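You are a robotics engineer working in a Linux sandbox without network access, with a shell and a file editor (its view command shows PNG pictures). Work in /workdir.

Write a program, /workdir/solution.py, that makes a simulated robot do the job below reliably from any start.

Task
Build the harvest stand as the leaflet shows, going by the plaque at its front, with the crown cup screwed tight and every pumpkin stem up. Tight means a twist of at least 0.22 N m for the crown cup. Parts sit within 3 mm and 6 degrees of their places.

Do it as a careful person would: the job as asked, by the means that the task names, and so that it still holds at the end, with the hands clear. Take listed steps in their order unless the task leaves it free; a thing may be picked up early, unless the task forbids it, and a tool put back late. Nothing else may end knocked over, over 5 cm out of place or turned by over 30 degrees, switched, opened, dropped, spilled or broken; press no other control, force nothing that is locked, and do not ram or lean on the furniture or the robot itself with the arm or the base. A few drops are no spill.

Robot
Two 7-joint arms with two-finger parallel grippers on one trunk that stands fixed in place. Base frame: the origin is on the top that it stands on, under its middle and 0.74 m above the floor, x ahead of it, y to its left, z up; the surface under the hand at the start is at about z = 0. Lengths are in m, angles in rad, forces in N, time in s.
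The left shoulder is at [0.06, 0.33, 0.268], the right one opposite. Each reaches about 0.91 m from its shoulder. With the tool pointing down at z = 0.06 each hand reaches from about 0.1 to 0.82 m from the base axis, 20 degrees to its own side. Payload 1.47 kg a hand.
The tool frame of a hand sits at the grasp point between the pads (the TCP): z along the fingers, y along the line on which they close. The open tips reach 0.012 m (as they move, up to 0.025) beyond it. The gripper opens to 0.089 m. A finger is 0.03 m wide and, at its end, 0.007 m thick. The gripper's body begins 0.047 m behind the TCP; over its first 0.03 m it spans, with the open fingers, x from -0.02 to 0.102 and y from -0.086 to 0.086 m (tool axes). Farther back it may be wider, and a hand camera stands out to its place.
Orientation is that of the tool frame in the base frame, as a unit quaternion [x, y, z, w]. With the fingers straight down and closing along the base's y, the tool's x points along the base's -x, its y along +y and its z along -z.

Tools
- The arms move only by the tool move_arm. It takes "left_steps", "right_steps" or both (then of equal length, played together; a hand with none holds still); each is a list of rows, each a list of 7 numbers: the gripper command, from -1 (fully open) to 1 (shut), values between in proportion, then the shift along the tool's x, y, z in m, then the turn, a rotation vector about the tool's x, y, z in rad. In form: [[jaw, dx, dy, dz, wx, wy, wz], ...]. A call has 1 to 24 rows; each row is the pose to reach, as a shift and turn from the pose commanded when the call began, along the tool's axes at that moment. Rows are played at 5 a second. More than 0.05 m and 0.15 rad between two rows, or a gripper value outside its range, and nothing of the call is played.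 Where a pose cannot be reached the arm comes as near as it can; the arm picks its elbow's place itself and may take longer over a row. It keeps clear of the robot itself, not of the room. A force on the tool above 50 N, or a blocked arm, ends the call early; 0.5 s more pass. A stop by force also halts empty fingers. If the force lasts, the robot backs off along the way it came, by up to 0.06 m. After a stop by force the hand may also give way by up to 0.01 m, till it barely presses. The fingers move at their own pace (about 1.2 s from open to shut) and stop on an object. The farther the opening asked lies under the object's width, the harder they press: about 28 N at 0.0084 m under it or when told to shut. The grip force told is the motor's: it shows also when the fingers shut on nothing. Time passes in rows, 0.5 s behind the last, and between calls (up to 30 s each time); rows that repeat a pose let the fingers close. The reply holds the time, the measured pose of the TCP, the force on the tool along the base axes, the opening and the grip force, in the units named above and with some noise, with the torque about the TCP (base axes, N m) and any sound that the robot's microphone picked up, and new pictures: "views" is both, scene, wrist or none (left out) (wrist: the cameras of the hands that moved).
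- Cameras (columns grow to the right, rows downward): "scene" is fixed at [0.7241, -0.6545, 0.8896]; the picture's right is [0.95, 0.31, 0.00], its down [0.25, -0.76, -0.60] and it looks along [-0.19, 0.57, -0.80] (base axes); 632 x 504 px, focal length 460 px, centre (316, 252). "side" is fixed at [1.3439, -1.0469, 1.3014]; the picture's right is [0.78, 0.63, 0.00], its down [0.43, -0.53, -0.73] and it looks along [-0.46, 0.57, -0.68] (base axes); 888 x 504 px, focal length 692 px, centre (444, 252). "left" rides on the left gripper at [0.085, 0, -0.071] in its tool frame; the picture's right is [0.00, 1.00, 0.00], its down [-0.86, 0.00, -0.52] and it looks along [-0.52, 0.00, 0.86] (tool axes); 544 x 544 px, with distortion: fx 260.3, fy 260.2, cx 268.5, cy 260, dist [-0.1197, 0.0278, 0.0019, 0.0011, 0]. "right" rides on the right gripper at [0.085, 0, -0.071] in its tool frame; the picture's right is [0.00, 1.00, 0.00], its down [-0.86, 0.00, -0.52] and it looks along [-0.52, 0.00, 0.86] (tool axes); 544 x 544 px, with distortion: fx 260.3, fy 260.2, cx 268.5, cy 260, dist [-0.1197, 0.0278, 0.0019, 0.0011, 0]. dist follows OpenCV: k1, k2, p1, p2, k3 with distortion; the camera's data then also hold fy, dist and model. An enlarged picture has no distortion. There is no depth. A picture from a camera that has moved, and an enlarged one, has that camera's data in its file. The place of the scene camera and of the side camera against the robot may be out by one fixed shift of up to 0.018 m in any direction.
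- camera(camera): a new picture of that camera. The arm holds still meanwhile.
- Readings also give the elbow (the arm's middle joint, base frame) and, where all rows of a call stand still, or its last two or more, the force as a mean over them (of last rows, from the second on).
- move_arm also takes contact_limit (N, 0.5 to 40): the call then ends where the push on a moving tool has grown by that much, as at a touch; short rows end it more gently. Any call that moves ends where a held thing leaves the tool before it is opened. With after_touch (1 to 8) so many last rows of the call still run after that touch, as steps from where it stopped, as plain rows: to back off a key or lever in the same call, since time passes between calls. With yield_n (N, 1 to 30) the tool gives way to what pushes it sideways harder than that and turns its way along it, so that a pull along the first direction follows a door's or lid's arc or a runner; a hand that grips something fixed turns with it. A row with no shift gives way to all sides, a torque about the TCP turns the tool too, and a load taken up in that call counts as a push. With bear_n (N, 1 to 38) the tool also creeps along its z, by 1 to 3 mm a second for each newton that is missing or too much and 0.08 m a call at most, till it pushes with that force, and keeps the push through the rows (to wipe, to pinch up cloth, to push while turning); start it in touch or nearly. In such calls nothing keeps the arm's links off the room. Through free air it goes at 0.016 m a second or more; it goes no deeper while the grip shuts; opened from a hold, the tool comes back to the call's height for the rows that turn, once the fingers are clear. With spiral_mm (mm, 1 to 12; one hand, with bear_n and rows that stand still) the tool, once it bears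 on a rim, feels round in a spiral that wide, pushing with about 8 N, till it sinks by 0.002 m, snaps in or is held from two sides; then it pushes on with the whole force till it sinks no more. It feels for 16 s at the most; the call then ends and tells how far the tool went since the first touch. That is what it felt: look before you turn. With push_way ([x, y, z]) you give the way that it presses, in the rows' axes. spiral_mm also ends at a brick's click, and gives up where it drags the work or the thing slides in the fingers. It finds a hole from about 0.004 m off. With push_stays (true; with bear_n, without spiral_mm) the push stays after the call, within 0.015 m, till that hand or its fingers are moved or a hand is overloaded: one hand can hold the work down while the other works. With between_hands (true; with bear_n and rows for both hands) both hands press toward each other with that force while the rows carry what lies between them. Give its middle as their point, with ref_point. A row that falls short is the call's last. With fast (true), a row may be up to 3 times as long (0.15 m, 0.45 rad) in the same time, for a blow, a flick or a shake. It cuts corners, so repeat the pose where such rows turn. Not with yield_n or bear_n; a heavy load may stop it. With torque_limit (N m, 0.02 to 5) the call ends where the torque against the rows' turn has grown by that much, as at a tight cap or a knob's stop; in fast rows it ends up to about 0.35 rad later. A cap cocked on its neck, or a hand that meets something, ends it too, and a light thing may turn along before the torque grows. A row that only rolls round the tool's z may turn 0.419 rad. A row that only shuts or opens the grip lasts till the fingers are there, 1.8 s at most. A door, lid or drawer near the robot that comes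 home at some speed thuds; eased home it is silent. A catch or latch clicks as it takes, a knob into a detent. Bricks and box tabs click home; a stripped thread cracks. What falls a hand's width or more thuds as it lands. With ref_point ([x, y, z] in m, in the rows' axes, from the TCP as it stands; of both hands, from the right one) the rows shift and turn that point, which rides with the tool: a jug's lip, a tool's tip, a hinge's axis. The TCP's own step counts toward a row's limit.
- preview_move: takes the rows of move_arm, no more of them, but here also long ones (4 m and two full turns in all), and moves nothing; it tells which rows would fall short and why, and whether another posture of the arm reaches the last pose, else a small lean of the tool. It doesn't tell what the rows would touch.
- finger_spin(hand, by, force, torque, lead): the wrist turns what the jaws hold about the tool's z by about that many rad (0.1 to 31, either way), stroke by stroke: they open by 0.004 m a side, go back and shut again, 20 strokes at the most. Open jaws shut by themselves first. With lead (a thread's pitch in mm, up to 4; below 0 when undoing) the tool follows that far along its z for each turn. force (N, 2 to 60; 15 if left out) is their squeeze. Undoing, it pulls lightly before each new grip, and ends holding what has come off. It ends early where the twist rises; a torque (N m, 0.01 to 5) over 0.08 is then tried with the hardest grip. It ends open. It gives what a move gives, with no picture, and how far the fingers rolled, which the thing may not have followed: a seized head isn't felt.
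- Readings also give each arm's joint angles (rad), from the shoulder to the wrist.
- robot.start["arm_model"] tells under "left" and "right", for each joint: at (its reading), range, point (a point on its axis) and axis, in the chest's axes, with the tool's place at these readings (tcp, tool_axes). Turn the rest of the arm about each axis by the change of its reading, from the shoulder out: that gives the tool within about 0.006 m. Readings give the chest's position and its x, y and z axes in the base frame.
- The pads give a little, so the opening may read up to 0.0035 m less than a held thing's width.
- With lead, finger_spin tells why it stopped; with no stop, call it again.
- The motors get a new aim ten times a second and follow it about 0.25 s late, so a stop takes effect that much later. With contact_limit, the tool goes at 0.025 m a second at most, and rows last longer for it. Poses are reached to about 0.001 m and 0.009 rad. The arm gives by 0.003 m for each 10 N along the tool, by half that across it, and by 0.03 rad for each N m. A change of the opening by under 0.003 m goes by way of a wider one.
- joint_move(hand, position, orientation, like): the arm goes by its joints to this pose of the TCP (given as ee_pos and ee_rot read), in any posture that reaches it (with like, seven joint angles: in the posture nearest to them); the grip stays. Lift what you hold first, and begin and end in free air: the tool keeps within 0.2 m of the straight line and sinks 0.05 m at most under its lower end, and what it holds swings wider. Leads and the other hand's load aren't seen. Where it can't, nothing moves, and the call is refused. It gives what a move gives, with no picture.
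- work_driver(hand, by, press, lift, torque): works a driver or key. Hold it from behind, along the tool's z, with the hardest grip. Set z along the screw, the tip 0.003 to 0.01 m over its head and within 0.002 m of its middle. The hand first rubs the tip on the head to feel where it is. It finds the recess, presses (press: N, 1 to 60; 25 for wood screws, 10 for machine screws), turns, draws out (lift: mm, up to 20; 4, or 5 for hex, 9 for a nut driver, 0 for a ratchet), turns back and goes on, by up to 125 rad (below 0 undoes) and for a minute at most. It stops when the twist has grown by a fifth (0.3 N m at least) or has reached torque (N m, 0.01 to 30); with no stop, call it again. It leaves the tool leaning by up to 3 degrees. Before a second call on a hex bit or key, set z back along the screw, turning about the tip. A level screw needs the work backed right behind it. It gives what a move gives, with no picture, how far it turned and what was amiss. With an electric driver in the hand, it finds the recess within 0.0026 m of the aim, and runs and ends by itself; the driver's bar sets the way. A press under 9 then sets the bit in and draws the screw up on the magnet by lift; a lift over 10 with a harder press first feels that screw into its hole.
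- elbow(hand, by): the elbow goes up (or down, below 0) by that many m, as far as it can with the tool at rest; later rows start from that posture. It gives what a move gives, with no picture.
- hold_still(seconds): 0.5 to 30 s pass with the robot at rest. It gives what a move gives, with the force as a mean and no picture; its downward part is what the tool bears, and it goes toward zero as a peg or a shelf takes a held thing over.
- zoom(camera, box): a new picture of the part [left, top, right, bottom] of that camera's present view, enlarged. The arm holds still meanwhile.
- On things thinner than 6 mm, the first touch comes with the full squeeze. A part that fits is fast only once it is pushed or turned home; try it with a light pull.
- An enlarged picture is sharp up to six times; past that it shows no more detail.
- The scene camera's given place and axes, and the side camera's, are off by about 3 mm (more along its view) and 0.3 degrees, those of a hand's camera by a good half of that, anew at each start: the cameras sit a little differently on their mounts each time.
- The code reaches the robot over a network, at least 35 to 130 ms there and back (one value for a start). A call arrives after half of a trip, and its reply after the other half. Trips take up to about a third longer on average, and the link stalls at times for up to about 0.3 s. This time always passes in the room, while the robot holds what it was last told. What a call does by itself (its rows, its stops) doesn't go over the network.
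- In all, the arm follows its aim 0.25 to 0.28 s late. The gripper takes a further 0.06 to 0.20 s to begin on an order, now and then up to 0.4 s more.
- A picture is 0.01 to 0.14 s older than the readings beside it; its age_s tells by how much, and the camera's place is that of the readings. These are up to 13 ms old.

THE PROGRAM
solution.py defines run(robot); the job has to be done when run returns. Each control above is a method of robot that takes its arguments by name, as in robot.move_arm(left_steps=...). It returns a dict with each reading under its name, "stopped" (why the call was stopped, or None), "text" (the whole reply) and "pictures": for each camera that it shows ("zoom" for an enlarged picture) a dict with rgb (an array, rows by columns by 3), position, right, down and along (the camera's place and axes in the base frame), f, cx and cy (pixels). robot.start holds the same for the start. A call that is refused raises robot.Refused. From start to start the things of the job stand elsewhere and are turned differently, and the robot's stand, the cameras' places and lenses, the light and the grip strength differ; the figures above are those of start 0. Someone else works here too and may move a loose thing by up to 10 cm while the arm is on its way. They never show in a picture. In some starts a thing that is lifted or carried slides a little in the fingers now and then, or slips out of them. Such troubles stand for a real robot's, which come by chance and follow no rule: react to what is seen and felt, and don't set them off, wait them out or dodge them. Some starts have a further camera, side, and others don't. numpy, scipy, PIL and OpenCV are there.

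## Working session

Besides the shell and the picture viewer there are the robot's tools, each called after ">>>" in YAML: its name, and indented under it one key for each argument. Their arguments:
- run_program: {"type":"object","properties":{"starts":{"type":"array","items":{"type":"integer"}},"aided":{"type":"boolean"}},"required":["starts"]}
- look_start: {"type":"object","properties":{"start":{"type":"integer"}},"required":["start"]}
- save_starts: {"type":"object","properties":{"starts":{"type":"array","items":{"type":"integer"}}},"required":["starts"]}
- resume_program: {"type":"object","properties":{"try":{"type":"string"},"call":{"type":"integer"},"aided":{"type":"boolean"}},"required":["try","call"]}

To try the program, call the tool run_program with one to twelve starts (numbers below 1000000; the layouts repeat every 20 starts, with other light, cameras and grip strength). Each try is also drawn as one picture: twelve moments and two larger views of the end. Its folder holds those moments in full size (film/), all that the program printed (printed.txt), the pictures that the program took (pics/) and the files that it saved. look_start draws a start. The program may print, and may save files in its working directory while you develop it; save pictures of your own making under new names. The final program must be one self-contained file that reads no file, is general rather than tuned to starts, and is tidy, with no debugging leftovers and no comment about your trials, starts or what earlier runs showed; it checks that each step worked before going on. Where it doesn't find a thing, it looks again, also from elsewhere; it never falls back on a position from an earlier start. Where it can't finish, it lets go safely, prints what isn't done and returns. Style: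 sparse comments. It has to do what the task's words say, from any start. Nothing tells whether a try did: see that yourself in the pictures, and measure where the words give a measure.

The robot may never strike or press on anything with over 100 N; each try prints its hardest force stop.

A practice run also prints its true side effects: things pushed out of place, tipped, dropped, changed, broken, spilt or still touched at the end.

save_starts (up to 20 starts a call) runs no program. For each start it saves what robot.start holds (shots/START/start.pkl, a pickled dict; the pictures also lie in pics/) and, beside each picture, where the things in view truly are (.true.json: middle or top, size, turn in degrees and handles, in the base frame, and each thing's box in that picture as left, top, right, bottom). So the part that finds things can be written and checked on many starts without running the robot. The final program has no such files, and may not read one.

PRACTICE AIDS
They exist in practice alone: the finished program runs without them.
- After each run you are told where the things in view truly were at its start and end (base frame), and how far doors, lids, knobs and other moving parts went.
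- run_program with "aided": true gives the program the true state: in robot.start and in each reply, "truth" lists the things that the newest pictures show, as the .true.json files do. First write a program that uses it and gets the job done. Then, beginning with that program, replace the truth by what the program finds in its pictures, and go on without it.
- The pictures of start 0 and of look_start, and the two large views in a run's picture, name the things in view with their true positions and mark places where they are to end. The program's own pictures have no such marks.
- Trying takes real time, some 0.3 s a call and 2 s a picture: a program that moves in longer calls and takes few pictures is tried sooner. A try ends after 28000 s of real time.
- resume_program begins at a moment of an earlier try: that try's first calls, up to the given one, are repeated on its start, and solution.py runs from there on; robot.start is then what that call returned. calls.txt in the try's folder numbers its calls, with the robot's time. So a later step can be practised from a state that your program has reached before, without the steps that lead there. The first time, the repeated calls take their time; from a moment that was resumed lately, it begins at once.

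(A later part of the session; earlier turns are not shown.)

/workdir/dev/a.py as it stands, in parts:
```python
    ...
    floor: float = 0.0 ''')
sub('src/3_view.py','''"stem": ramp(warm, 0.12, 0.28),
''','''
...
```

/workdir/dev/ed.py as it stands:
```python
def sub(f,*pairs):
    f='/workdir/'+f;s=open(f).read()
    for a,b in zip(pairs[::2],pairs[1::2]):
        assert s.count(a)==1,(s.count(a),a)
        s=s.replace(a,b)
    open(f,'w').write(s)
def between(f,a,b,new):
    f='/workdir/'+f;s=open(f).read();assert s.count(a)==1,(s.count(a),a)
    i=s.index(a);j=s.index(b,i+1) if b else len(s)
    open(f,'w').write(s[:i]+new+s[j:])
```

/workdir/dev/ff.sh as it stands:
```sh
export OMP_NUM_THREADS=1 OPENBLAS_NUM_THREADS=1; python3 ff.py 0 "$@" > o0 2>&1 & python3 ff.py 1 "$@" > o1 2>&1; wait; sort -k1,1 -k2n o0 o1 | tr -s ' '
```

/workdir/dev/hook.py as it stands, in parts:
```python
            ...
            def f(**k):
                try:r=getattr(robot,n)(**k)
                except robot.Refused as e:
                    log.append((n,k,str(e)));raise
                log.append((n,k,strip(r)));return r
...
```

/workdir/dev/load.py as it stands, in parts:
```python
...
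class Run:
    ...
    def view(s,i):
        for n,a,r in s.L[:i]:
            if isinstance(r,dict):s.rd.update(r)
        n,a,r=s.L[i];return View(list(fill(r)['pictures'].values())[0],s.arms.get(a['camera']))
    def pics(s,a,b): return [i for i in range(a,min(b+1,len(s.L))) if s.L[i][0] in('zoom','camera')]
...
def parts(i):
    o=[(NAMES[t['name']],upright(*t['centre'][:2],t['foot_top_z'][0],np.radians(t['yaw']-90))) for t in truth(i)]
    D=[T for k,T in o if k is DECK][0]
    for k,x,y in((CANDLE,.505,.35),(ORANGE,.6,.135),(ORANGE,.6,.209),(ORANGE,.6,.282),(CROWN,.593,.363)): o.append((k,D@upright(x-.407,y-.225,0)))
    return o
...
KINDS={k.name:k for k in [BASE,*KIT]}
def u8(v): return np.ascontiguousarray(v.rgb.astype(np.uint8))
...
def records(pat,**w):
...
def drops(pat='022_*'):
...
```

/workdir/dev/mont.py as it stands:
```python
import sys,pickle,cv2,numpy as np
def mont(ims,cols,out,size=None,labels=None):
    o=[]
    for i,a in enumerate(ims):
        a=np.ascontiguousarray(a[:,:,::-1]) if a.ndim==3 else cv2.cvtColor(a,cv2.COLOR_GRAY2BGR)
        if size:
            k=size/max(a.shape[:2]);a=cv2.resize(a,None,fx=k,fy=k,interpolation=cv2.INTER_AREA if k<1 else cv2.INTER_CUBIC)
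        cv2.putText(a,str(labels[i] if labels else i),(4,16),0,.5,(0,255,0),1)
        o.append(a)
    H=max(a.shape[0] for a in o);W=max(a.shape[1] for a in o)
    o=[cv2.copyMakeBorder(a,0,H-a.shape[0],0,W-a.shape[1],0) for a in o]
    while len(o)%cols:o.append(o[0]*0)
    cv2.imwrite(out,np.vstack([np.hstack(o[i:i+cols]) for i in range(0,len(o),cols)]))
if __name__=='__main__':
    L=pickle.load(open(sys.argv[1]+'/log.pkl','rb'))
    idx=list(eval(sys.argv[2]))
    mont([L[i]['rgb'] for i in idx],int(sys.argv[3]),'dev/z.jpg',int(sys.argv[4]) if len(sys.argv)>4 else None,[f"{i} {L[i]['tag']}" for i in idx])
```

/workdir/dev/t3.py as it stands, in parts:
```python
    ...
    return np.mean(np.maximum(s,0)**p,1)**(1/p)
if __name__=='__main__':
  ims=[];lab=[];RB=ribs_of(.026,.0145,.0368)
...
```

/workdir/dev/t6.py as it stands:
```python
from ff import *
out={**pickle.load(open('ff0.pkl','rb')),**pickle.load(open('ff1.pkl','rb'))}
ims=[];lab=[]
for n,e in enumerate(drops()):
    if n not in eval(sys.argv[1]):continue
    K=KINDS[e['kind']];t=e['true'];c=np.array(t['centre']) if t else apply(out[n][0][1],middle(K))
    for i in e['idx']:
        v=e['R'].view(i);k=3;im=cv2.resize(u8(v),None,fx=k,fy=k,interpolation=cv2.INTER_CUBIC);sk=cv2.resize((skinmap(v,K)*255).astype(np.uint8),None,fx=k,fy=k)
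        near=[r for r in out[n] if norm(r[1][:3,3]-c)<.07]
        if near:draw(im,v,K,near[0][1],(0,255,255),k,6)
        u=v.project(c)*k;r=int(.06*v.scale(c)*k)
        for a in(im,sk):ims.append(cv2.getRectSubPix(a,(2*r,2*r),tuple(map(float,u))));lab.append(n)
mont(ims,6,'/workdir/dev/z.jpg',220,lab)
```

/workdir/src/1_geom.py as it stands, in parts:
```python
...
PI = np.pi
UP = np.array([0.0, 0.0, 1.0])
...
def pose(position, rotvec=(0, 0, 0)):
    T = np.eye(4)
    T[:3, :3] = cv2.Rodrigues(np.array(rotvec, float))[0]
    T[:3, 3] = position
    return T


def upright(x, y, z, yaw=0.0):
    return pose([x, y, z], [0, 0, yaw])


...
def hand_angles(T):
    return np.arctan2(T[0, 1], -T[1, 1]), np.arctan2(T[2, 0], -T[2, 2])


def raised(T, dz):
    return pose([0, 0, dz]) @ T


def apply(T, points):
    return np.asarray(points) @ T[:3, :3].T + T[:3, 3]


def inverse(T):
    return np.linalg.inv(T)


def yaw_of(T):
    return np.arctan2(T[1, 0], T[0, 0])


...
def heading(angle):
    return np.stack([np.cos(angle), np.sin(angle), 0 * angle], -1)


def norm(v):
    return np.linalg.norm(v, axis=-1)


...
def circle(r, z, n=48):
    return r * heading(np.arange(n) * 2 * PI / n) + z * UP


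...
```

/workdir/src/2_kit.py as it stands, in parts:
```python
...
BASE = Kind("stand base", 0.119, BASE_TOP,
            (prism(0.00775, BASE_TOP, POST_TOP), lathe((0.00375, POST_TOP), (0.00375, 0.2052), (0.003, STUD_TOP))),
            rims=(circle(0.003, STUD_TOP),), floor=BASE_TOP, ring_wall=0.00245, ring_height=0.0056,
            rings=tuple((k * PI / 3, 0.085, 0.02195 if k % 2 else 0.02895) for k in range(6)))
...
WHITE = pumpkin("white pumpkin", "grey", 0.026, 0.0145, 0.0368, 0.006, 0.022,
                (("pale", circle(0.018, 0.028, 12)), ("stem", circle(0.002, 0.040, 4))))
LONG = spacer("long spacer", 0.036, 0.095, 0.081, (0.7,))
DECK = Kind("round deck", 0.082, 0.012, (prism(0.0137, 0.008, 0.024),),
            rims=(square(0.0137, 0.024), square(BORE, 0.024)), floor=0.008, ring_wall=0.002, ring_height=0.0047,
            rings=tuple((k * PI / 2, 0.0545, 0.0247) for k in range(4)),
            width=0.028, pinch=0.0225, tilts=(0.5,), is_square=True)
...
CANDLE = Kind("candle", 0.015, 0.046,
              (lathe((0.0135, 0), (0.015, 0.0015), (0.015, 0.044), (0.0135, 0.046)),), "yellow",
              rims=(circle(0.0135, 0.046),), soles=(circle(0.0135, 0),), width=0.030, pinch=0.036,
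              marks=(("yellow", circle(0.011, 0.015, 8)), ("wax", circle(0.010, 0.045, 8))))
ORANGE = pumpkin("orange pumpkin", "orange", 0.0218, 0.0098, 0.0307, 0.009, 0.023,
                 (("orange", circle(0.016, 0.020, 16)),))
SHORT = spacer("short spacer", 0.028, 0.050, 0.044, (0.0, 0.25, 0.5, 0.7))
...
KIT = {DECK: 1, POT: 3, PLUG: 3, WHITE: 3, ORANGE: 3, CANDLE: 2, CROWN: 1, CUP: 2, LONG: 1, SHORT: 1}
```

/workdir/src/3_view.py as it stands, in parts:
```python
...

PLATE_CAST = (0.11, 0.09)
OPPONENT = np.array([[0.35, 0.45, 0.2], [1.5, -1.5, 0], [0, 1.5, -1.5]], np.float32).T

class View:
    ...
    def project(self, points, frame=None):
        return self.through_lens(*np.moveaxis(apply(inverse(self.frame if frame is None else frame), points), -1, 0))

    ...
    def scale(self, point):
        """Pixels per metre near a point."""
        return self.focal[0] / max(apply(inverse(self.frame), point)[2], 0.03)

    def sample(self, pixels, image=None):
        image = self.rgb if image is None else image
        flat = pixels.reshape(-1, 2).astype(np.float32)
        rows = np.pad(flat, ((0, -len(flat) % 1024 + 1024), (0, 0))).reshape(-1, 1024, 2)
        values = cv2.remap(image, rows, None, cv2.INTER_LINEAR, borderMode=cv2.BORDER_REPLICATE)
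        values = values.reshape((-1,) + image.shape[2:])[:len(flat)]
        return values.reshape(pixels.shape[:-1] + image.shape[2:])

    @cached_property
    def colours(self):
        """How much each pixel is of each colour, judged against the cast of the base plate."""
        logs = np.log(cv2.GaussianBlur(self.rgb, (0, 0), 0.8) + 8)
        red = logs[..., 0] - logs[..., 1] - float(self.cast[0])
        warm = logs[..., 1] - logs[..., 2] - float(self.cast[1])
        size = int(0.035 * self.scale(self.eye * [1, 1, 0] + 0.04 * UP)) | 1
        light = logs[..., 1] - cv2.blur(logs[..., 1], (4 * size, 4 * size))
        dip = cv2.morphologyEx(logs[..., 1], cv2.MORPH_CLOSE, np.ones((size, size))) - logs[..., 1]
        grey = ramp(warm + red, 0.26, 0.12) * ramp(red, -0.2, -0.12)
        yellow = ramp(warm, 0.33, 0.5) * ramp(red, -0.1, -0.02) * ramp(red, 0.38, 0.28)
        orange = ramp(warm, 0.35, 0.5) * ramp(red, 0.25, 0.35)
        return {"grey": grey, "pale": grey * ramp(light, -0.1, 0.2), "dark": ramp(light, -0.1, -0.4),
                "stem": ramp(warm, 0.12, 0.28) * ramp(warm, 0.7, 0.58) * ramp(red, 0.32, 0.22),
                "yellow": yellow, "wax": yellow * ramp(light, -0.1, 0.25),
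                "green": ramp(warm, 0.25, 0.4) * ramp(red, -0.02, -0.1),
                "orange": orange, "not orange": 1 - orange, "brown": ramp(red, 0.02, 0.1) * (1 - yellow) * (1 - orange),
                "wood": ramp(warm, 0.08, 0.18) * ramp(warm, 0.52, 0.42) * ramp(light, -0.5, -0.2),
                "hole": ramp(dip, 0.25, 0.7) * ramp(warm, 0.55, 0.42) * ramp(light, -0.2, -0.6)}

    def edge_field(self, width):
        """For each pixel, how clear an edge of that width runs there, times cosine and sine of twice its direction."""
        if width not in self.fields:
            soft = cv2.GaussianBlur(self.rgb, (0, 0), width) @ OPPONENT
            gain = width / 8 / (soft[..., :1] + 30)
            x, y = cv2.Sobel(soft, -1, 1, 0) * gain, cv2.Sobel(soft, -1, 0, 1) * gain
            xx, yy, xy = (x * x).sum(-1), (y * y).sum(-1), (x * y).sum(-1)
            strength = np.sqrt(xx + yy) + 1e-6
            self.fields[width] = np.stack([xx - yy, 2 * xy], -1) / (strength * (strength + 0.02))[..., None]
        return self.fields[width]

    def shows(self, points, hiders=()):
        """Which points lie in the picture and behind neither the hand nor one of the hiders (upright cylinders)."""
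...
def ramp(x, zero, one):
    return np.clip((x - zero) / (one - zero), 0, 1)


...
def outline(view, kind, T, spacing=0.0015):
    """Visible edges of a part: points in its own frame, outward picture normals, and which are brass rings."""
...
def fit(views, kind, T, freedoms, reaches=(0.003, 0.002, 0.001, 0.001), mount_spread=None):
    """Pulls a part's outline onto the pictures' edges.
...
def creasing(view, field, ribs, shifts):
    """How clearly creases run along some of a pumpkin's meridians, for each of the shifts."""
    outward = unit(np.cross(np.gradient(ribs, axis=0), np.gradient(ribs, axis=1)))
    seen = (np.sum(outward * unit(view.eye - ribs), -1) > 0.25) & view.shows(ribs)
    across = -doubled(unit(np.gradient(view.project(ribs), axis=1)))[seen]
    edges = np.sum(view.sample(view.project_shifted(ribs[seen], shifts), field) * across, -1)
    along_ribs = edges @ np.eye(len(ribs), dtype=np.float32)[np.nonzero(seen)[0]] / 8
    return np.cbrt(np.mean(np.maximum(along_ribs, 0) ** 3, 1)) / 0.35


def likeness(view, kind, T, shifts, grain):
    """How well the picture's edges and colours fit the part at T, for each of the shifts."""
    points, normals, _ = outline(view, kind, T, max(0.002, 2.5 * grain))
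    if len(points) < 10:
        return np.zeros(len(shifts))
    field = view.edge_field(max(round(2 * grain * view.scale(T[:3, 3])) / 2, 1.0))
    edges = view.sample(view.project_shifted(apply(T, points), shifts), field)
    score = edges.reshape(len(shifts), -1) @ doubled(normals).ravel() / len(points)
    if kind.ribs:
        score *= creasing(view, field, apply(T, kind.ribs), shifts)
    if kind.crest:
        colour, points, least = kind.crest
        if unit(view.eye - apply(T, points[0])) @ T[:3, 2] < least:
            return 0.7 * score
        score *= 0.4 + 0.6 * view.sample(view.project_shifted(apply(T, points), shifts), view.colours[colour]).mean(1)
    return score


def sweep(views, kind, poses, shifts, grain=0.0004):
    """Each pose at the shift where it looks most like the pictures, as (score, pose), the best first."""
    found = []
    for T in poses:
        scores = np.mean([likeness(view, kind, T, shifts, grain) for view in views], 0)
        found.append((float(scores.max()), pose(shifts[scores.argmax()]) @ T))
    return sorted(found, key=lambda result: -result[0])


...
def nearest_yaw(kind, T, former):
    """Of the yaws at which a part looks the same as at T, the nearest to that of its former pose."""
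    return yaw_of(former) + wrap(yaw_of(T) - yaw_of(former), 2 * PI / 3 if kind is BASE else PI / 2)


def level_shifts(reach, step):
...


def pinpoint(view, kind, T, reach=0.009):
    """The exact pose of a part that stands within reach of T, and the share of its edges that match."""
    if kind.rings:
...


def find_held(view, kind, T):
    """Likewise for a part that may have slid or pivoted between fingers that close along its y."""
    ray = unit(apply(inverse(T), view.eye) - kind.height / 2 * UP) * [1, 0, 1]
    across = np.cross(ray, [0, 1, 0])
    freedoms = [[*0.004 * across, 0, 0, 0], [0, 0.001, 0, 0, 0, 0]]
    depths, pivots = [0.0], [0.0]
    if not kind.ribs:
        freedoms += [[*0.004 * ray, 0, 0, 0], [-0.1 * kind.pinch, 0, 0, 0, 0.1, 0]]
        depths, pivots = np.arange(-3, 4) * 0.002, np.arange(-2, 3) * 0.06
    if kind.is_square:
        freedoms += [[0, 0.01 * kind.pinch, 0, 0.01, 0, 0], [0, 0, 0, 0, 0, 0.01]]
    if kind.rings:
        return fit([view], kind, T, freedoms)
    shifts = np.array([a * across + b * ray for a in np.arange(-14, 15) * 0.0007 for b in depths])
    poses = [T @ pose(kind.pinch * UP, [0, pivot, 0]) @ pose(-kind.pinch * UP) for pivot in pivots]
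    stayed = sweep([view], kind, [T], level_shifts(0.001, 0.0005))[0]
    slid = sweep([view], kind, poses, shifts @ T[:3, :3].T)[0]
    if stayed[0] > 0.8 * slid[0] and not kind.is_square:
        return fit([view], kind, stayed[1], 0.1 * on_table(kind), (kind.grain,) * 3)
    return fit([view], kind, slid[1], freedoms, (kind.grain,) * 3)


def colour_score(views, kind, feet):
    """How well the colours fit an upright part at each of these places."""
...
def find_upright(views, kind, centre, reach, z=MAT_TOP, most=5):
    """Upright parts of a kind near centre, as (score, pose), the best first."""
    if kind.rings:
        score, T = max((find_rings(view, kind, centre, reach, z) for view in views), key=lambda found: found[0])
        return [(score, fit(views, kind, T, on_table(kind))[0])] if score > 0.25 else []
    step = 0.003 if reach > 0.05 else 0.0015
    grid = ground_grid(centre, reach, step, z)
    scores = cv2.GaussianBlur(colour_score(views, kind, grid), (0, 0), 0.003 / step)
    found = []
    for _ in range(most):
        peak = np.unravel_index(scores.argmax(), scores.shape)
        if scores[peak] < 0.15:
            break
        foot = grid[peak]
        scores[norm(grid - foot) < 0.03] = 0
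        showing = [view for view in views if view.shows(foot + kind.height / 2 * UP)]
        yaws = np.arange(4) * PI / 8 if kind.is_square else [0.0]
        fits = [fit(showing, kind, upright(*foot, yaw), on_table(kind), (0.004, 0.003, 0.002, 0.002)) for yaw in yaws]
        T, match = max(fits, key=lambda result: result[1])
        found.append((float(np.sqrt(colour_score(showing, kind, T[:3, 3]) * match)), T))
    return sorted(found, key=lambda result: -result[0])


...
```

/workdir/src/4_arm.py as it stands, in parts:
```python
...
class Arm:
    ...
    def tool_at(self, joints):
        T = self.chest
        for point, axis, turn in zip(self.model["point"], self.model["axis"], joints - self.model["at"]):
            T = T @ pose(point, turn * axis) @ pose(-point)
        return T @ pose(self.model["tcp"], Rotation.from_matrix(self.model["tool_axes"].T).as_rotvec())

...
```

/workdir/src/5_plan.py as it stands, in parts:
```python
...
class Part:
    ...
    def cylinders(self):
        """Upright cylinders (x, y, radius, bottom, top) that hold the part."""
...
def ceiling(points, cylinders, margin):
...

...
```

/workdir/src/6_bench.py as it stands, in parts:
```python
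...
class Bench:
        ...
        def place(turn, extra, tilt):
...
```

View /workdir/dev/z.jpg

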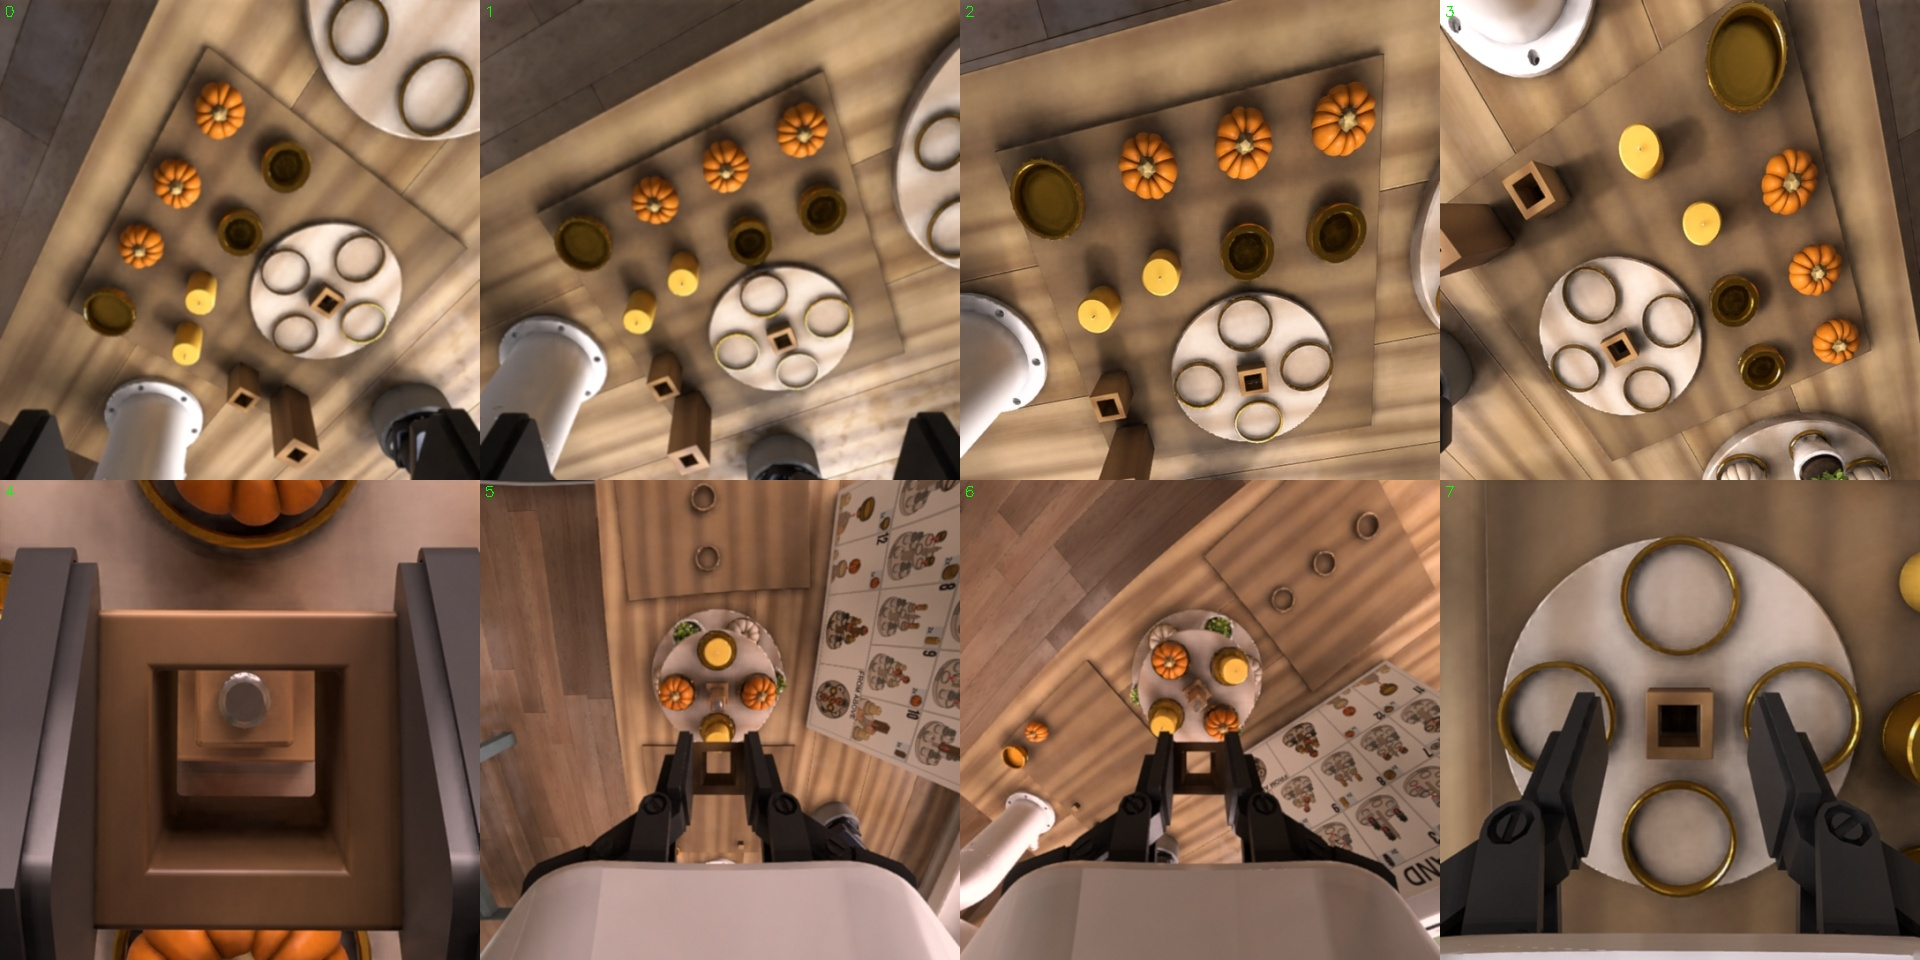

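```bash
cd /workdir/dev; cat > t1.py <<'E'
from load import *
R=Run('023_start1');views=[R.view(i) for i in R.pics(19,40) if R.L[i][0]=='zoom']
foot=np.array([.06,.152,.008]);c=np.array([.458,-.035,0])+.31*heading(np.radians(46+90));print(c)
for K,foot in((LONG,foot),(SHORT,np.array([.11,.202,.008]))):
  for v in views:
    print(v.shows(foot+K.height/2*UP+circle(K.radius,0,4)),[(col,v.sample(v.project(foot+p),v.colours[col]).mean()) for col,p in K.marks])
    print(np.log(v.sample(v.project(foot+K.marks[0][1]))+8).mean(0)@[[1,0],[-1,1],[0,-1]]-v.cast)
  print([(s,T[:3,3]) for s,T in find_upright(views,K,c,.27)])
E
python3 t1.py; python3 t6.py '(5,28,61,11,8)'
```

```text
[0.24 0.18 0.  ]
[ True  True  True  True] [('wood', np.float32(0.99982816)), ('hole', np.float32(0.5798348))]
[0.14 0.22]
[ True  True  True  True] [('wood', np.float32(0.13316686)), ('hole', np.float32(0.8975474))]
[0.08 0.09]
[(0.481021679678642, array([0.06, 0.15, 0.01])), (0.3609231934496314, array([0.42, 0.18, 0.01])), (0.29047405853309305, array([0.2 , 0.2 , 0.01])), (0.28592219938084745, array([0.17, 0.4 , 0.01])), (0.2836701303125305, array([0.47, 0.12, 0.01]))]
[ True  True  True  True] [('wood', np.float32(0.93832135)), ('hole', np.float32(0.34641314))]
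[0.16 0.31]
[ True  True  True  True] [('wood', np.float32(0.97265464)), ('hole', np.float32(0.34865564))]
[0.15 0.26]
[(0.5608352914358996, array([0.11, 0.2 , 0.01])), (0.33141500118797057, array([0.33, 0.27, 0.01])), (0.31737272077384177, array([0.47, 0.11, 0.01])), (0.3068657912168169, array([0.21, 0.1 , 0.01])), (0.2834037711750809, array([0.22, 0.25, 0.01]))]
```

View /workdir/dev/z.jpg

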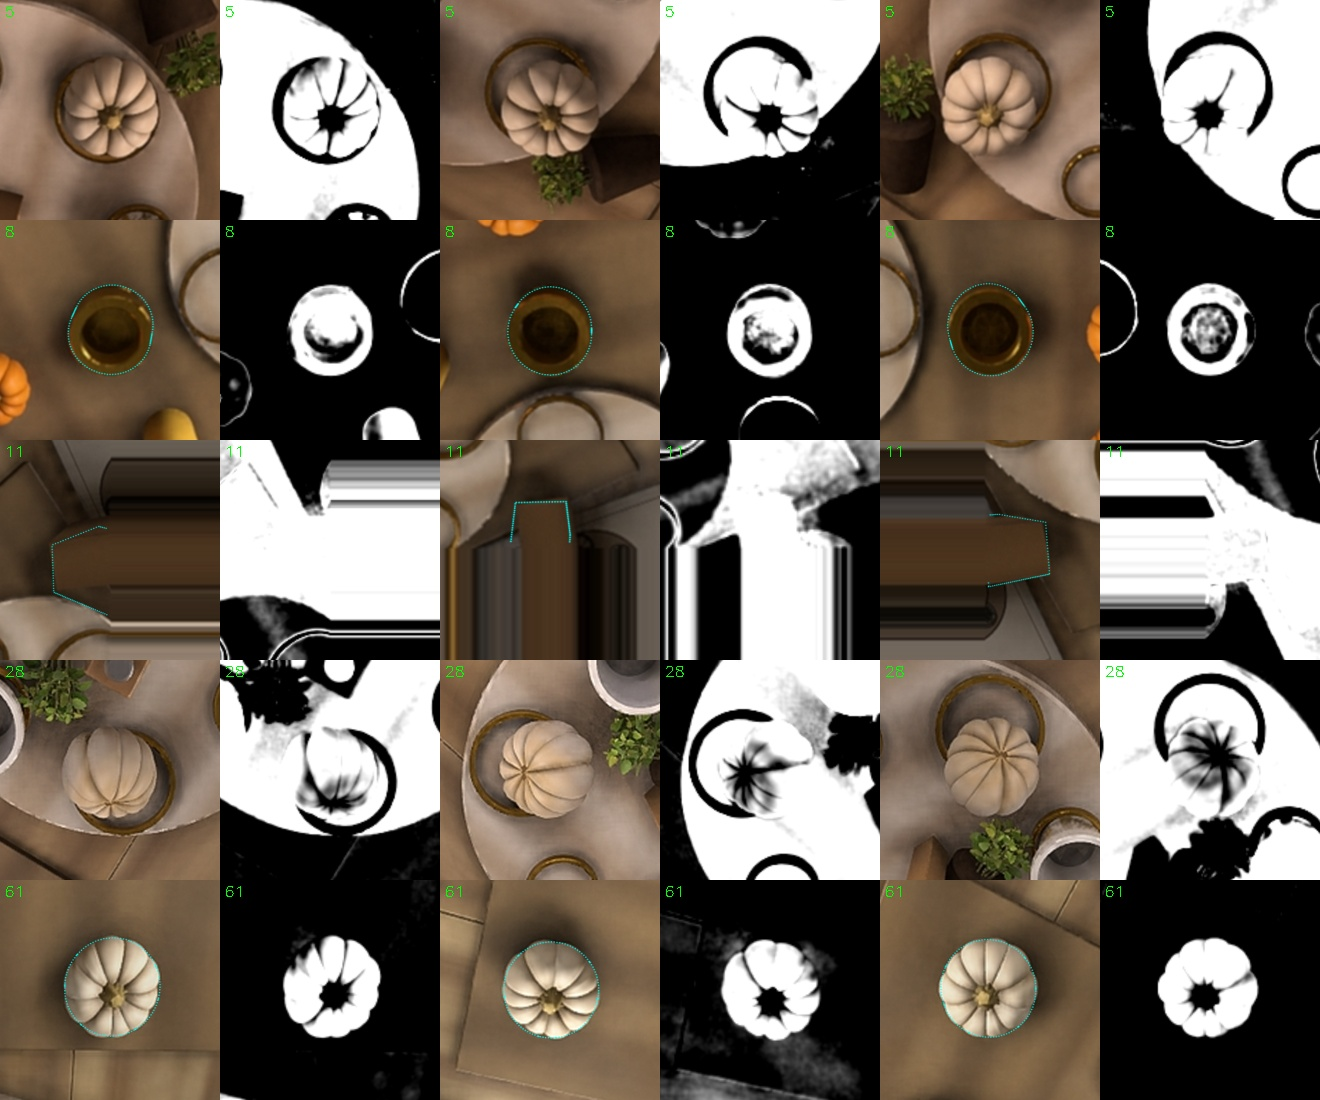

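```bash
cd /workdir/dev; cat > e.py <<'E'
from ed import *
sub('src/3_view.py','"wood": ramp(warm, 0.08, 0.18)','"wood": ramp(warm, 0.0, 0.08)')
E
python3 e.py; cat > t2.py <<'E'
from load import *
from collections import defaultdict
out=defaultdict(list)
for d in sorted(glob.glob('/workdir/runs/01[89]_*')+glob.glob('/workdir/runs/02[23]_*')):
    R=Run(os.path.basename(d));n=int(d.split('start')[1]);P=parts(n)
    B=[T for k,T in P if k is BASE][0]
    for h,side in(('left',1),('right',-1)):
        z=[i for i in R.pics(1,75) if R.L[i][0]=='zoom' and R.L[i][1]['camera']==h][6:8] if 0 else [i for i in R.pics(1,75) if R.L[i][0]=='zoom' and R.L[i][1]['camera']==h and R.L[i+1][0]=='camera' and R.L[i+2][0]=='move_arm' and R.L[i+3][0]=='camera'][-2:]
        views=[R.view(i) for i in z];c=B[:3,3]+.31*heading(yaw_of(B)+side*PI/2)
        for K in KIT:
            if K is DECK:continue
            for s,T in find_upright(views,K,c,.27):
                k,Q=min(P,key=lambda p:norm((p[1]-T)[:2,3]))
                sh=[v for v in views if v.shows(T[:3,3]+K.height/2*UP)];col=float(colour_score(sh,K,T[:3,3]))
                tag='true' if k is K and norm((Q-T)[:2,3])<.015 else 'other' if norm((Q-T)[:2,3])<.8*(K.radius+k.radius) else 'false'
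                out[K.name,tag].append((s,col,s*s/max(col,1e-6)))
for k in sorted(out):
    a=np.array(out[k]);a=a[np.argsort(a[:,0])];print(k,len(a),(a[:4] if k[1]=='true' else a[-3:]).round(2).tolist())
E
python3 t2.py
```

```text
('candle', 'other') 6 [[0.27, 0.19, 0.39], [0.29, 0.32, 0.26], [0.34, 0.38, 0.31]]
('candle', 'true') 48 [[0.72, 0.57, 0.91], [0.78, 0.68, 0.89], [0.78, 0.99, 0.62], [0.81, 0.99, 0.67]]
('candle cup', 'false') 4 [[0.24, 0.19, 0.3], [0.24, 0.22, 0.27], [0.27, 0.23, 0.33]]
('candle cup', 'other') 138 [[0.61, 0.73, 0.51], [0.62, 0.74, 0.53], [0.63, 0.72, 0.55]]
('candle cup', 'true') 48 [[0.76, 0.97, 0.59], [0.78, 0.96, 0.64], [0.79, 1.0, 0.63], [0.79, 1.0, 0.63]]
('crown cup', 'false') 2 [[0.17, 0.12, 0.25], [0.24, 0.22, 0.25]]
('crown cup', 'other') 136 [[0.45, 0.53, 0.38], [0.45, 0.51, 0.4], [0.45, 0.52, 0.39]]
('crown cup', 'true') 24 [[0.68, 0.66, 0.71], [0.78, 0.91, 0.67], [0.79, 0.95, 0.65], [0.8, 0.85, 0.75]]
('long spacer', 'false') 172 [[0.44, 0.5, 0.4], [0.46, 0.48, 0.43], [0.47, 0.5, 0.44]]
('long spacer', 'other') 44 [[0.39, 0.54, 0.28], [0.39, 0.62, 0.25], [0.42, 0.59, 0.3]]
('long spacer', 'true') 24 [[0.73, 0.57, 0.92], [0.74, 0.6, 0.92], [0.78, 0.63, 0.97], [0.81, 0.68, 0.97]]
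('orange pumpkin', 'other') 48 [[0.49, 0.6, 0.41], [0.51, 0.54, 0.49], [0.63, 0.62, 0.63]]
('orange pumpkin', 'true') 72 [[0.77, 0.84, 0.71], [0.78, 0.84, 0.72], [0.8, 0.88, 0.72], [0.8, 0.98, 0.65]]
('short spacer', 'false') 127 [[0.41, 0.49, 0.34], [0.43, 0.5, 0.36], [0.46, 0.72, 0.3]]
('short spacer', 'other') 91 [[0.53, 0.6, 0.46], [0.53, 0.57, 0.49], [0.7, 0.89, 0.56]]
('short spacer', 'true') 22 [[0.56, 0.33, 0.95], [0.73, 0.54, 0.98], [0.8, 0.65, 0.97], [0.8, 0.69, 0.93]]
('thumb pot', 'false') 82 [[0.44, 0.63, 0.31], [0.46, 0.58, 0.36], [0.46, 0.58, 0.37]]
('thumb pot', 'other') 86 [[0.4, 0.39, 0.41], [0.41, 0.47, 0.35], [0.41, 0.44, 0.38]]
('thumb pot', 'true') 72 [[0.88, 1.0, 0.77], [0.89, 1.0, 0.79], [0.9, 1.0, 0.82], [0.91, 1.0, 0.83]]
('thyme plug', 'true') 72 [[0.67, 1.0, 0.45], [0.69, 1.0, 0.47], [0.69, 1.0, 0.48], [0.7, 1.0, 0.49]]
('white pumpkin', 'false') 31 [[0.27, 0.28, 0.25], [0.28, 0.28, 0.27], [0.3, 0.35, 0.25]]
('white pumpkin', 'other') 136 [[0.36, 0.36, 0.36], [0.37, 0.29, 0.49], [0.41, 0.46, 0.36]]
('white pumpkin', 'true') 72 [[0.63, 0.59, 0.68], [0.63, 0.59, 0.68], [0.64, 0.56, 0.74], [0.67, 0.64, 0.69]]
```

```bash
cd /workdir/dev; cat > e.py <<'E'
from ed import *
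sub('src/3_view.py',
'''    for _ in range(most):
        peak''','''    for _ in range(most * (1 + kind.is_square)):
        peak''',
'''        found.append((float(np.sqrt(colour_score(showing, kind, T[:3, 3]) * match)), T))
    return sorted(found, key=lambda result: -result[0])
''','''        share = 0.25 if kind.is_square else 0.5
        found.append((float(colour_score(showing, kind, T[:3, 3]) ** share * match ** (1 - share)), T))
    return best_first(found)


def attitudes(kind):
    """Ways in which a part may lie, with its middle at the origin."""
    poses = []
    for tilt in np.arange(5 if kind.is_square or kind is CANDLE else 9) * PI / 8:
        n = max(round((22 if kind.is_square else 16) * np.sin(tilt)), 1)
        poses += [upright(0, 0, 0, k * 2 * PI / n) @ pose([0, 0, 0], [0, tilt, 0]) @ upright(*-kind.middle, roll * PI / 6)
                  for k in range(n) for roll in range(3 if kind.is_square else 1)]
    return poses


def resting_places(views, kind, centre, reach, cylinders):
    """Points just above the table or the known parts, at which the pictures agree on a part's colour."""
    c = np.array(cylinders)
    points = np.vstack([level_shifts(reach, 0.004) + [*centre[:2], z] for z in np.arange(0.013, 0.25, 0.008)])
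    points = points[points[:, 2] < np.maximum(ceiling(points, c[c[:, 2] > 0.012], 0.02), 0.01) + 0.012 + max(kind.middle[2], 0.025)]
    near = norm(points[:, None, :2] - c[:, :2]) < c[:, 2] + 0.008
    points = points[~np.any(near & (points[:, 2:] > c[:, 3] - 0.008) & (points[:, 2:] < c[:, 4] + 0.008), 1)]
    votes = 0
    for view in views:
        skin = cv2.GaussianBlur(view.colours[kind.skin], (0, 0), 0.008 * view.scale(centre))
        votes += view.shows(points) * np.where(view.sample(view.project(points), skin) > 0.3, 1, -9)
    return points[votes > 1]


def showing(views, point):
    return [view for view in views if view.shows(point)]


def spread_out(found, kind, each):
    """The best finds, so many at most for each place."""
    kept, middles = [], np.zeros((0, 3))
    for score, T in best_first(found):
        if np.sum(norm(middles - apply(T, kind.middle)) < 0.025) < each:
            kept.append((score, T))
            middles = np.vstack([middles, apply(T, kind.middle)])
    return kept


def rating(views, kind, T):
    """How well a part at T explains edges and colours; the more of its edges show, the more they count."""
    total, count = np.zeros(2), 0
    for view in showing(views, apply(T, kind.middle)):
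        points = outline(view, kind, T)[0]
        inside = apply(T, kind.middle + np.multiply.outer((0.55, 0.85), points - kind.middle))
        total += [len(points) * likeness(view, kind, T, np.zeros((1, 3)), 0.0005)[0],
                  view.sample(view.project(inside), view.colours[kind.skin]).sum() / 2]
        count += len(points)
    return (*(total / max(count, 1)), count)


def find_fallen(views, kind, centre, reach, cylinders):
    """Parts of a kind that lie anyhow near centre, beside or on the known cylinders, as (score, pose)."""
    for view in views:
        view.hiders = [(x, y, radius - 0.001, low + 0.002, high - 0.002) for x, y, radius, low, high in cylinders]
    places, poses, found = resting_places(views, kind, centre, reach, cylinders), attitudes(kind), []
    tiles = np.floor(places[:, :2] / 0.06) @ [1, 1000]
    for tile in np.unique(tiles):
        points = places[tiles == tile]
        middle = points[norm(points - points.mean(0)).argmin()]
        found += sweep(showing(views, middle), kind, [pose(middle) @ T for T in poses], points - middle, 0.0015)
    for each, turn, step, grain in ((12, 0.2, 0.002, 0.001), (5, 0.1, 0.001, 0.0007), (2, 0.05, 0.0005, 0.0005)):
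        turns = [about(kind.middle, turn * np.array(way)) for way in product((0, -1, 1), repeat=3)
                 if kind.is_square or not way[2]]
        shifts = np.array(list(product(np.arange(-2, 3) * step, repeat=3)))
        found = [sweep(showing(views, apply(T, kind.middle)), kind, T @ turns, shifts, grain)[0]
                 for _, T in spread_out(found, kind, each)[:6 * each] if len(showing(views, apply(T, kind.middle))) > 1]
    return found
''',
'''        showing = [view for view in views if view.shows(foot + kind.height / 2 * UP)]
''','''        good = showing(views, foot + kind.height / 2 * UP)
''','fit(showing, kind,','fit(good, kind,','colour_score(showing,','colour_score(good,',
'''        found.append((float(scores.max()), pose(shifts[scores.argmax()]) @ T))
    return sorted(found, key=lambda result: -result[0])''','''        found.append((float(scores.max()), pose(shifts[scores.argmax()]) @ T))
    return best_first(found)''',
'''def sweep(views''','''def best_first(found):
    return sorted(found, key=lambda result: -result[0])


def sweep(views''',
'''> 0.25) & view.shows(ribs)''','''> FACING) & view.shows(ribs)''',
'''    if kind.ribs:
        score *= creasing(view, field,''','''    if kind.ribs:
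        score *= creasing(view, field * view.off_brass if MASK else field,''',
'''    def edge_field(''','''    @cached_property
    def off_brass(self):
        size = int(0.004 * self.scale(self.eye * [1, 1, 0] + 0.04 * UP)) + 3 | 1
        return 1 - cv2.dilate(self.colours["yellow"], np.ones((size, size)))[..., None]

    def edge_field(''',
'PLATE_CAST = (0.11, 0.09)','PLATE_CAST = (0.11, 0.09)\nFACING, MASK = 0.25, False')
sub('src/1_geom.py','''def raised(''','''def about(point, rotvec):
    return pose(point, rotvec) @ pose(-point)


def raised(''')
sub('src/3_view.py','T @ pose(kind.pinch * UP, [0, pivot, 0]) @ pose(-kind.pinch * UP)','T @ about(kind.pinch * UP, [0, pivot, 0])')
sub('src/4_arm.py','T @ pose(point, turn * axis) @ pose(-point)','T @ about(point, turn * axis)')
E
python3 e.py; cat > ff.py <<'E'
from load import *
import load
if __name__=='__main__':
    exec(os.environ.get('X',''))
    out={};par=int(sys.argv[1]);cv2.setNumThreads(1)
    if os.path.exists(f'ff{par}.pkl'):out=pickle.load(open(f'ff{par}.pkl','rb'))
    k=0
    for n,e in enumerate(drops()):
        if len(sys.argv)>2 and not any(a in e['kind'] for a in sys.argv[2:]):continue
        k+=1
        if k%2!=par:out.pop(n,None);continue
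        K=KINDS[e['kind']];views=[e['R'].view(i) for i in e['idx']];t0=time.time()
        res=find_fallen(views,K,e['c']*[1,1,0],.18,[c for k_,T,_ in e['parts'] for c in Part(KINDS[k_],T).cylinders()])
        res=best_first([(r[0]*r[1],T,*r) for s,T in res for r in [rating(views,K,T)]]);out[n]=res
        t=e['true'];f=lambda r:'%.2f l%.2f sk%.2f n%d %s t%d'%(r[0],r[2],r[3],r[4],np.round(apply(r[1],K.height/2*UP)*1000),np.degrees(np.arccos(np.clip(r[1][2,2],-1,1))))
        other=[r for r in res if norm(apply(r[1],K.middle)-apply(res[0][1],K.middle))>.03]
        print(K.name.replace(' ','_'),n,'%.0fs'%(time.time()-t0),t and (np.round(np.array(t['centre'])*1000).astype(int).tolist(),t['tilt']),'|',res and f(res[0]),'|',other and f(other[0]),flush=True)
        pickle.dump(out,open(f'ff{par}.pkl','wb'))
E
X='load.FACING=.25' sh ff.sh white; X='load.FACING=.55' sh ff.sh white
```

```text
white_pumpkin 5 62s ([433, -126, 46], 4) | 0.54 l0.59 sk0.93 n375 [ 433. -126. 47.] t3 | 0.51 l0.71 sk0.72 n297 [514. 22. 30.] t92
white_pumpkin 27 55s ([369, -139, 24], 31) | 0.58 l0.66 sk0.87 n405 [ 370. -138. 24.] t24 | 0.56 l0.61 sk0.92 n297 [562. -55. 32.] t95
white_pumpkin 28 66s ([452, 18, 47], 135) | 0.57 l0.71 sk0.80 n289 [411. 172. 22.] t90 | 0.49 l0.55 sk0.89 n274 [ 439. -111. 29.] t101
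white_pumpkin 29 56s ([435, -195, 29], 0) | 0.60 l0.63 sk0.96 n369 [ 435. -195. 29.] t4 | 0.58 l0.66 sk0.87 n405 [ 370. -138. 24.] t28
white_pumpkin 61 54s ([393, -239, 29], 0) | 0.61 l0.66 sk0.93 n376 [ 392. -240. 29.] t6 | 0.50 l0.60 sk0.84 n187 [560. -56. 36.] t109
white_pumpkin 62 50s ([440, -230, 29], 0) | 0.59 l0.63 sk0.94 n370 [ 439. -230. 28.] t0 | 0.51 l0.57 sk0.90 n376 [ 390. -239. 30.] t6
white_pumpkin 5 55s ([433, -126, 46], 4) | 0.45 l0.48 sk0.93 n369 [ 432. -126. 46.] t6 | 0.27 l0.37 sk0.74 n309 [514. 22. 31.] t90
white_pumpkin 27 51s ([369, -139, 24], 31) | 0.51 l0.59 sk0.87 n400 [ 370. -138. 24.] t24 | 0.26 l0.29 sk0.90 n304 [561. -57. 32.] t92
white_pumpkin 28 62s ([452, 18, 47], 135) | 0.48 l0.53 sk0.89 n389 [ 370. -138. 23.] t25 | 0.33 l0.45 sk0.73 n403 [450. 21. 49.] t39
white_pumpkin 29 51s ([435, -195, 29], 0) | 0.52 l0.60 sk0.87 n404 [ 370. -138. 24.] t26 | 0.49 l0.51 sk0.96 n375 [ 435. -195. 29.] t0
white_pumpkin 61 50s ([393, -239, 29], 0) | 0.49 l0.53 sk0.93 n369 [ 392. -239. 30.] t4 | 0.28 l0.36 sk0.80 n157 [563. -65. 57.] t81
white_pumpkin 62 46s ([440, -230, 29], 0) | 0.49 l0.52 sk0.94 n370 [ 440. -230. 30.] t6 | 0.41 l0.46 sk0.90 n375 [ 390. -239. 30.] t6
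```

```bash
cd /workdir/dev; cat > t.py <<'E'
from load import *
import load
from collections import defaultdict
rng=np.random.default_rng(0);out=defaultdict(list)
for e in records('01[89]_*'):
    t=e['true'];K=KINDS[e['kind']];v=e['view']
    if not t or len(sys.argv)>1 and sys.argv[1] not in e['kind']:continue
    if t['tilt']>3 or norm((t['centre']-e['T'][:3,3])[:2])>.02:continue
    foot=np.array(t['centre'])-[0,0,t['size'][2]/2]
    T0=upright(*foot,hand_angles(v.tool)[0] if not K.is_square else np.radians(t['yaw']))
    if e['fn']=='pinpoint':
        T0[2,3]=e['T'][2,3];P=T0@pose([*rng.uniform(-.005,.005,2),0])
    else:
        if K.is_square:T0=upright(*foot,nearest_yaw(K,T0,e['T']))
        P=T0@pose([rng.uniform(-.001,.001),0,rng.uniform(-.001,.001)])
    for sat in eval(os.environ.get('V','(.5,)')):
        load.FACING=sat
        T,m=(pinpoint if e['fn']=='pinpoint' else find_held)(v,K,P)
        d=apply(inverse(T0)@T,K.height/2*UP)-K.height/2*UP
        out[e['kind'],e['caller'],sat].append(np.r_[d*1000,m])
        if norm(d[:2])>.003:print(e['run'],e['i'],e['kind'],e['caller'],sat,d*1000,m)
for k in sorted(out):
    a=np.array(out[k]);print(k,len(a),np.median(a,0),a.std(0),'max',np.abs(a[:,:3]).max(0),a[:,3].min().round(2))
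E
V='(.25,.55)' python3 t.py white
cat > t1.py <<'E'
from load import *
def feat(v,P):
    l=np.log(v.sample(v.project(P),cv2.GaussianBlur(v.rgb,(0,0),.8))+8);return np.median(l@[[1,0,0],[-1,1,1],[0,-1,0]],0)-[*v.cast,0]
for K in(WHITE,ORANGE):
    o=[]
    for e in records('01[89]_*',kind=K.name,fn='pinpoint'):
        T,m=pinpoint(e['view'],K,e['T'])
        if m<.45:continue
        a=feat(e['view'],apply(T,K.crest[1]));b=feat(e['view'],apply(T,circle(.013,2*K.middle[2])))
        o.append(np.r_[a[:2],b[:2],a-b])
    o=np.array(o);print(K.name,len(o));print(np.percentile(o,[0,5,50,95,100],axis=0))
out={**pickle.load(open('ff0.pkl','rb')),**pickle.load(open('ff1.pkl','rb'))}
ims=[]
for n,e in enumerate(drops()):
    if n in(28,32,39,53):
        K=KINDS[e['kind']]
        T=[r[1] for r in out[n] if n!=28 or norm(r[1][:2,3]-[.45,.02])<.03][0]
        if n!=28:T=T@about(K.middle,[0,PI,0])
        for i in e['idx']:
            v=e['R'].view(i);a=feat(v,apply(T,K.crest[1]-.005*UP));b=feat(v,apply(T,circle(.013,2*K.middle[2])));print(n,np.r_[a[:2],b[:2],a-b])
            c=apply(T,K.middle);r=int(.035*v.scale(c));ims.append(cv2.getRectSubPix(u8(v),(2*r,2*r),tuple(map(float,v.project(c)))))
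for K in(WHITE,ORANGE,CANDLE):
    ims+=[u8(e['view']) for e in list(records('019_start12',kind=K.name,fn='pinpoint'))[:2]]
mont(ims,6,'/workdir/dev/z.jpg',280,list(range(len(ims))))
E
python3 t1.py
```

```text
019_start12 223 white pumpkin misfit 0.55 [3.89 0.86 0.  ] 0.7563206553459167
019_start16 226 white pumpkin misfit 0.25 [6.79 0.68 0.  ] 0.8597331643104553
019_start16 226 white pumpkin misfit 0.55 [6.88 0.7  0.  ] 0.8770362138748169
('white pumpkin', 'measure_held', 0.25) 109 [-0.04  0.13  0.11  0.78] [0.79 0.55 0.59 0.05] max [1.99 1.62 0.97] 0.66
('white pumpkin', 'measure_held', 0.55) 109 [-0.03  0.12  0.14  0.78] [0.82 0.55 0.59 0.05] max [2.15 1.62 0.97] 0.68
('white pumpkin', 'misfit', 0.25) 29 [0.01 0.08 0.   0.79] [1.33 0.51 0.   0.06] max [6.79 1.04 0.  ] 0.68
('white pumpkin', 'misfit', 0.55) 29 [0.01 0.09 0.   0.79] [1.5  0.52 0.   0.06] max [6.88 1.07 0.  ] 0.68
('white pumpkin', 'pick', 0.25) 37 [0.06 0.   0.   0.8 ] [0.47 0.55 0.   0.04] max [1.23 1.38 0.  ] 0.69
('white pumpkin', 'pick', 0.55) 37 [0.09 0.   0.   0.8 ] [0.48 0.55 0.   0.04] max [1.23 1.38 0.  ] 0.68
white pumpkin 90
[[ 0.03  0.03 -0.01  0.02 -0.02 -0.04 -1.16]
 [ 0.06  0.13 -0.    0.02  0.03  0.07 -0.99]
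 [ 0.1   0.37  0.02  0.04  0.09  0.33 -0.66]
 [ 0.14  0.45  0.05  0.07  0.13  0.42 -0.13]
 [ 0.2   0.5   0.06  0.09  0.16  0.46  0.04]]
orange pumpkin 30
[[ 0.1   0.38  0.43  0.68 -0.35 -0.42 -0.49]
 [ 0.1   0.39  0.44  0.69 -0.35 -0.38 -0.39]
 [ 0.13  0.43  0.46  0.77 -0.33 -0.34 -0.2 ]
 [ 0.17  0.46  0.48  0.83 -0.3  -0.28 -0.06]
 [ 0.19  0.49  0.48  0.84 -0.29 -0.26 -0.02]]
28 [ 0.07  0.17  0.05  0.12  0.02  0.05 -0.04]
28 [ 0.09  0.23  0.05  0.12  0.04  0.11 -0.18]
28 [ 0.12  0.28  0.06  0.13  0.06  0.15 -0.27]
32 [0.45 0.86 0.45 0.82 0.01 0.03 0.04]
32 [ 0.46  0.87  0.41  0.69  0.05  0.18 -0.01]
32 [ 0.48  0.87  0.42  0.69  0.06  0.18 -0.1 ]
39 [ 0.45  0.84  0.47  1.   -0.01 -0.16  0.09]
39 [ 0.45  0.78  0.43  0.78  0.02  0.   -0.  ]
39 [ 0.47  0.89  0.43  0.86  0.04  0.02 -0.25]
53 [ 0.34  0.49  0.32  0.6   0.02 -0.1  -0.21]
53 [ 0.29  0.48  0.52  1.01 -0.23 -0.53 -0.15]
53 [ 0.27  0.4   0.49  0.81 -0.22 -0.41  0.04]
```

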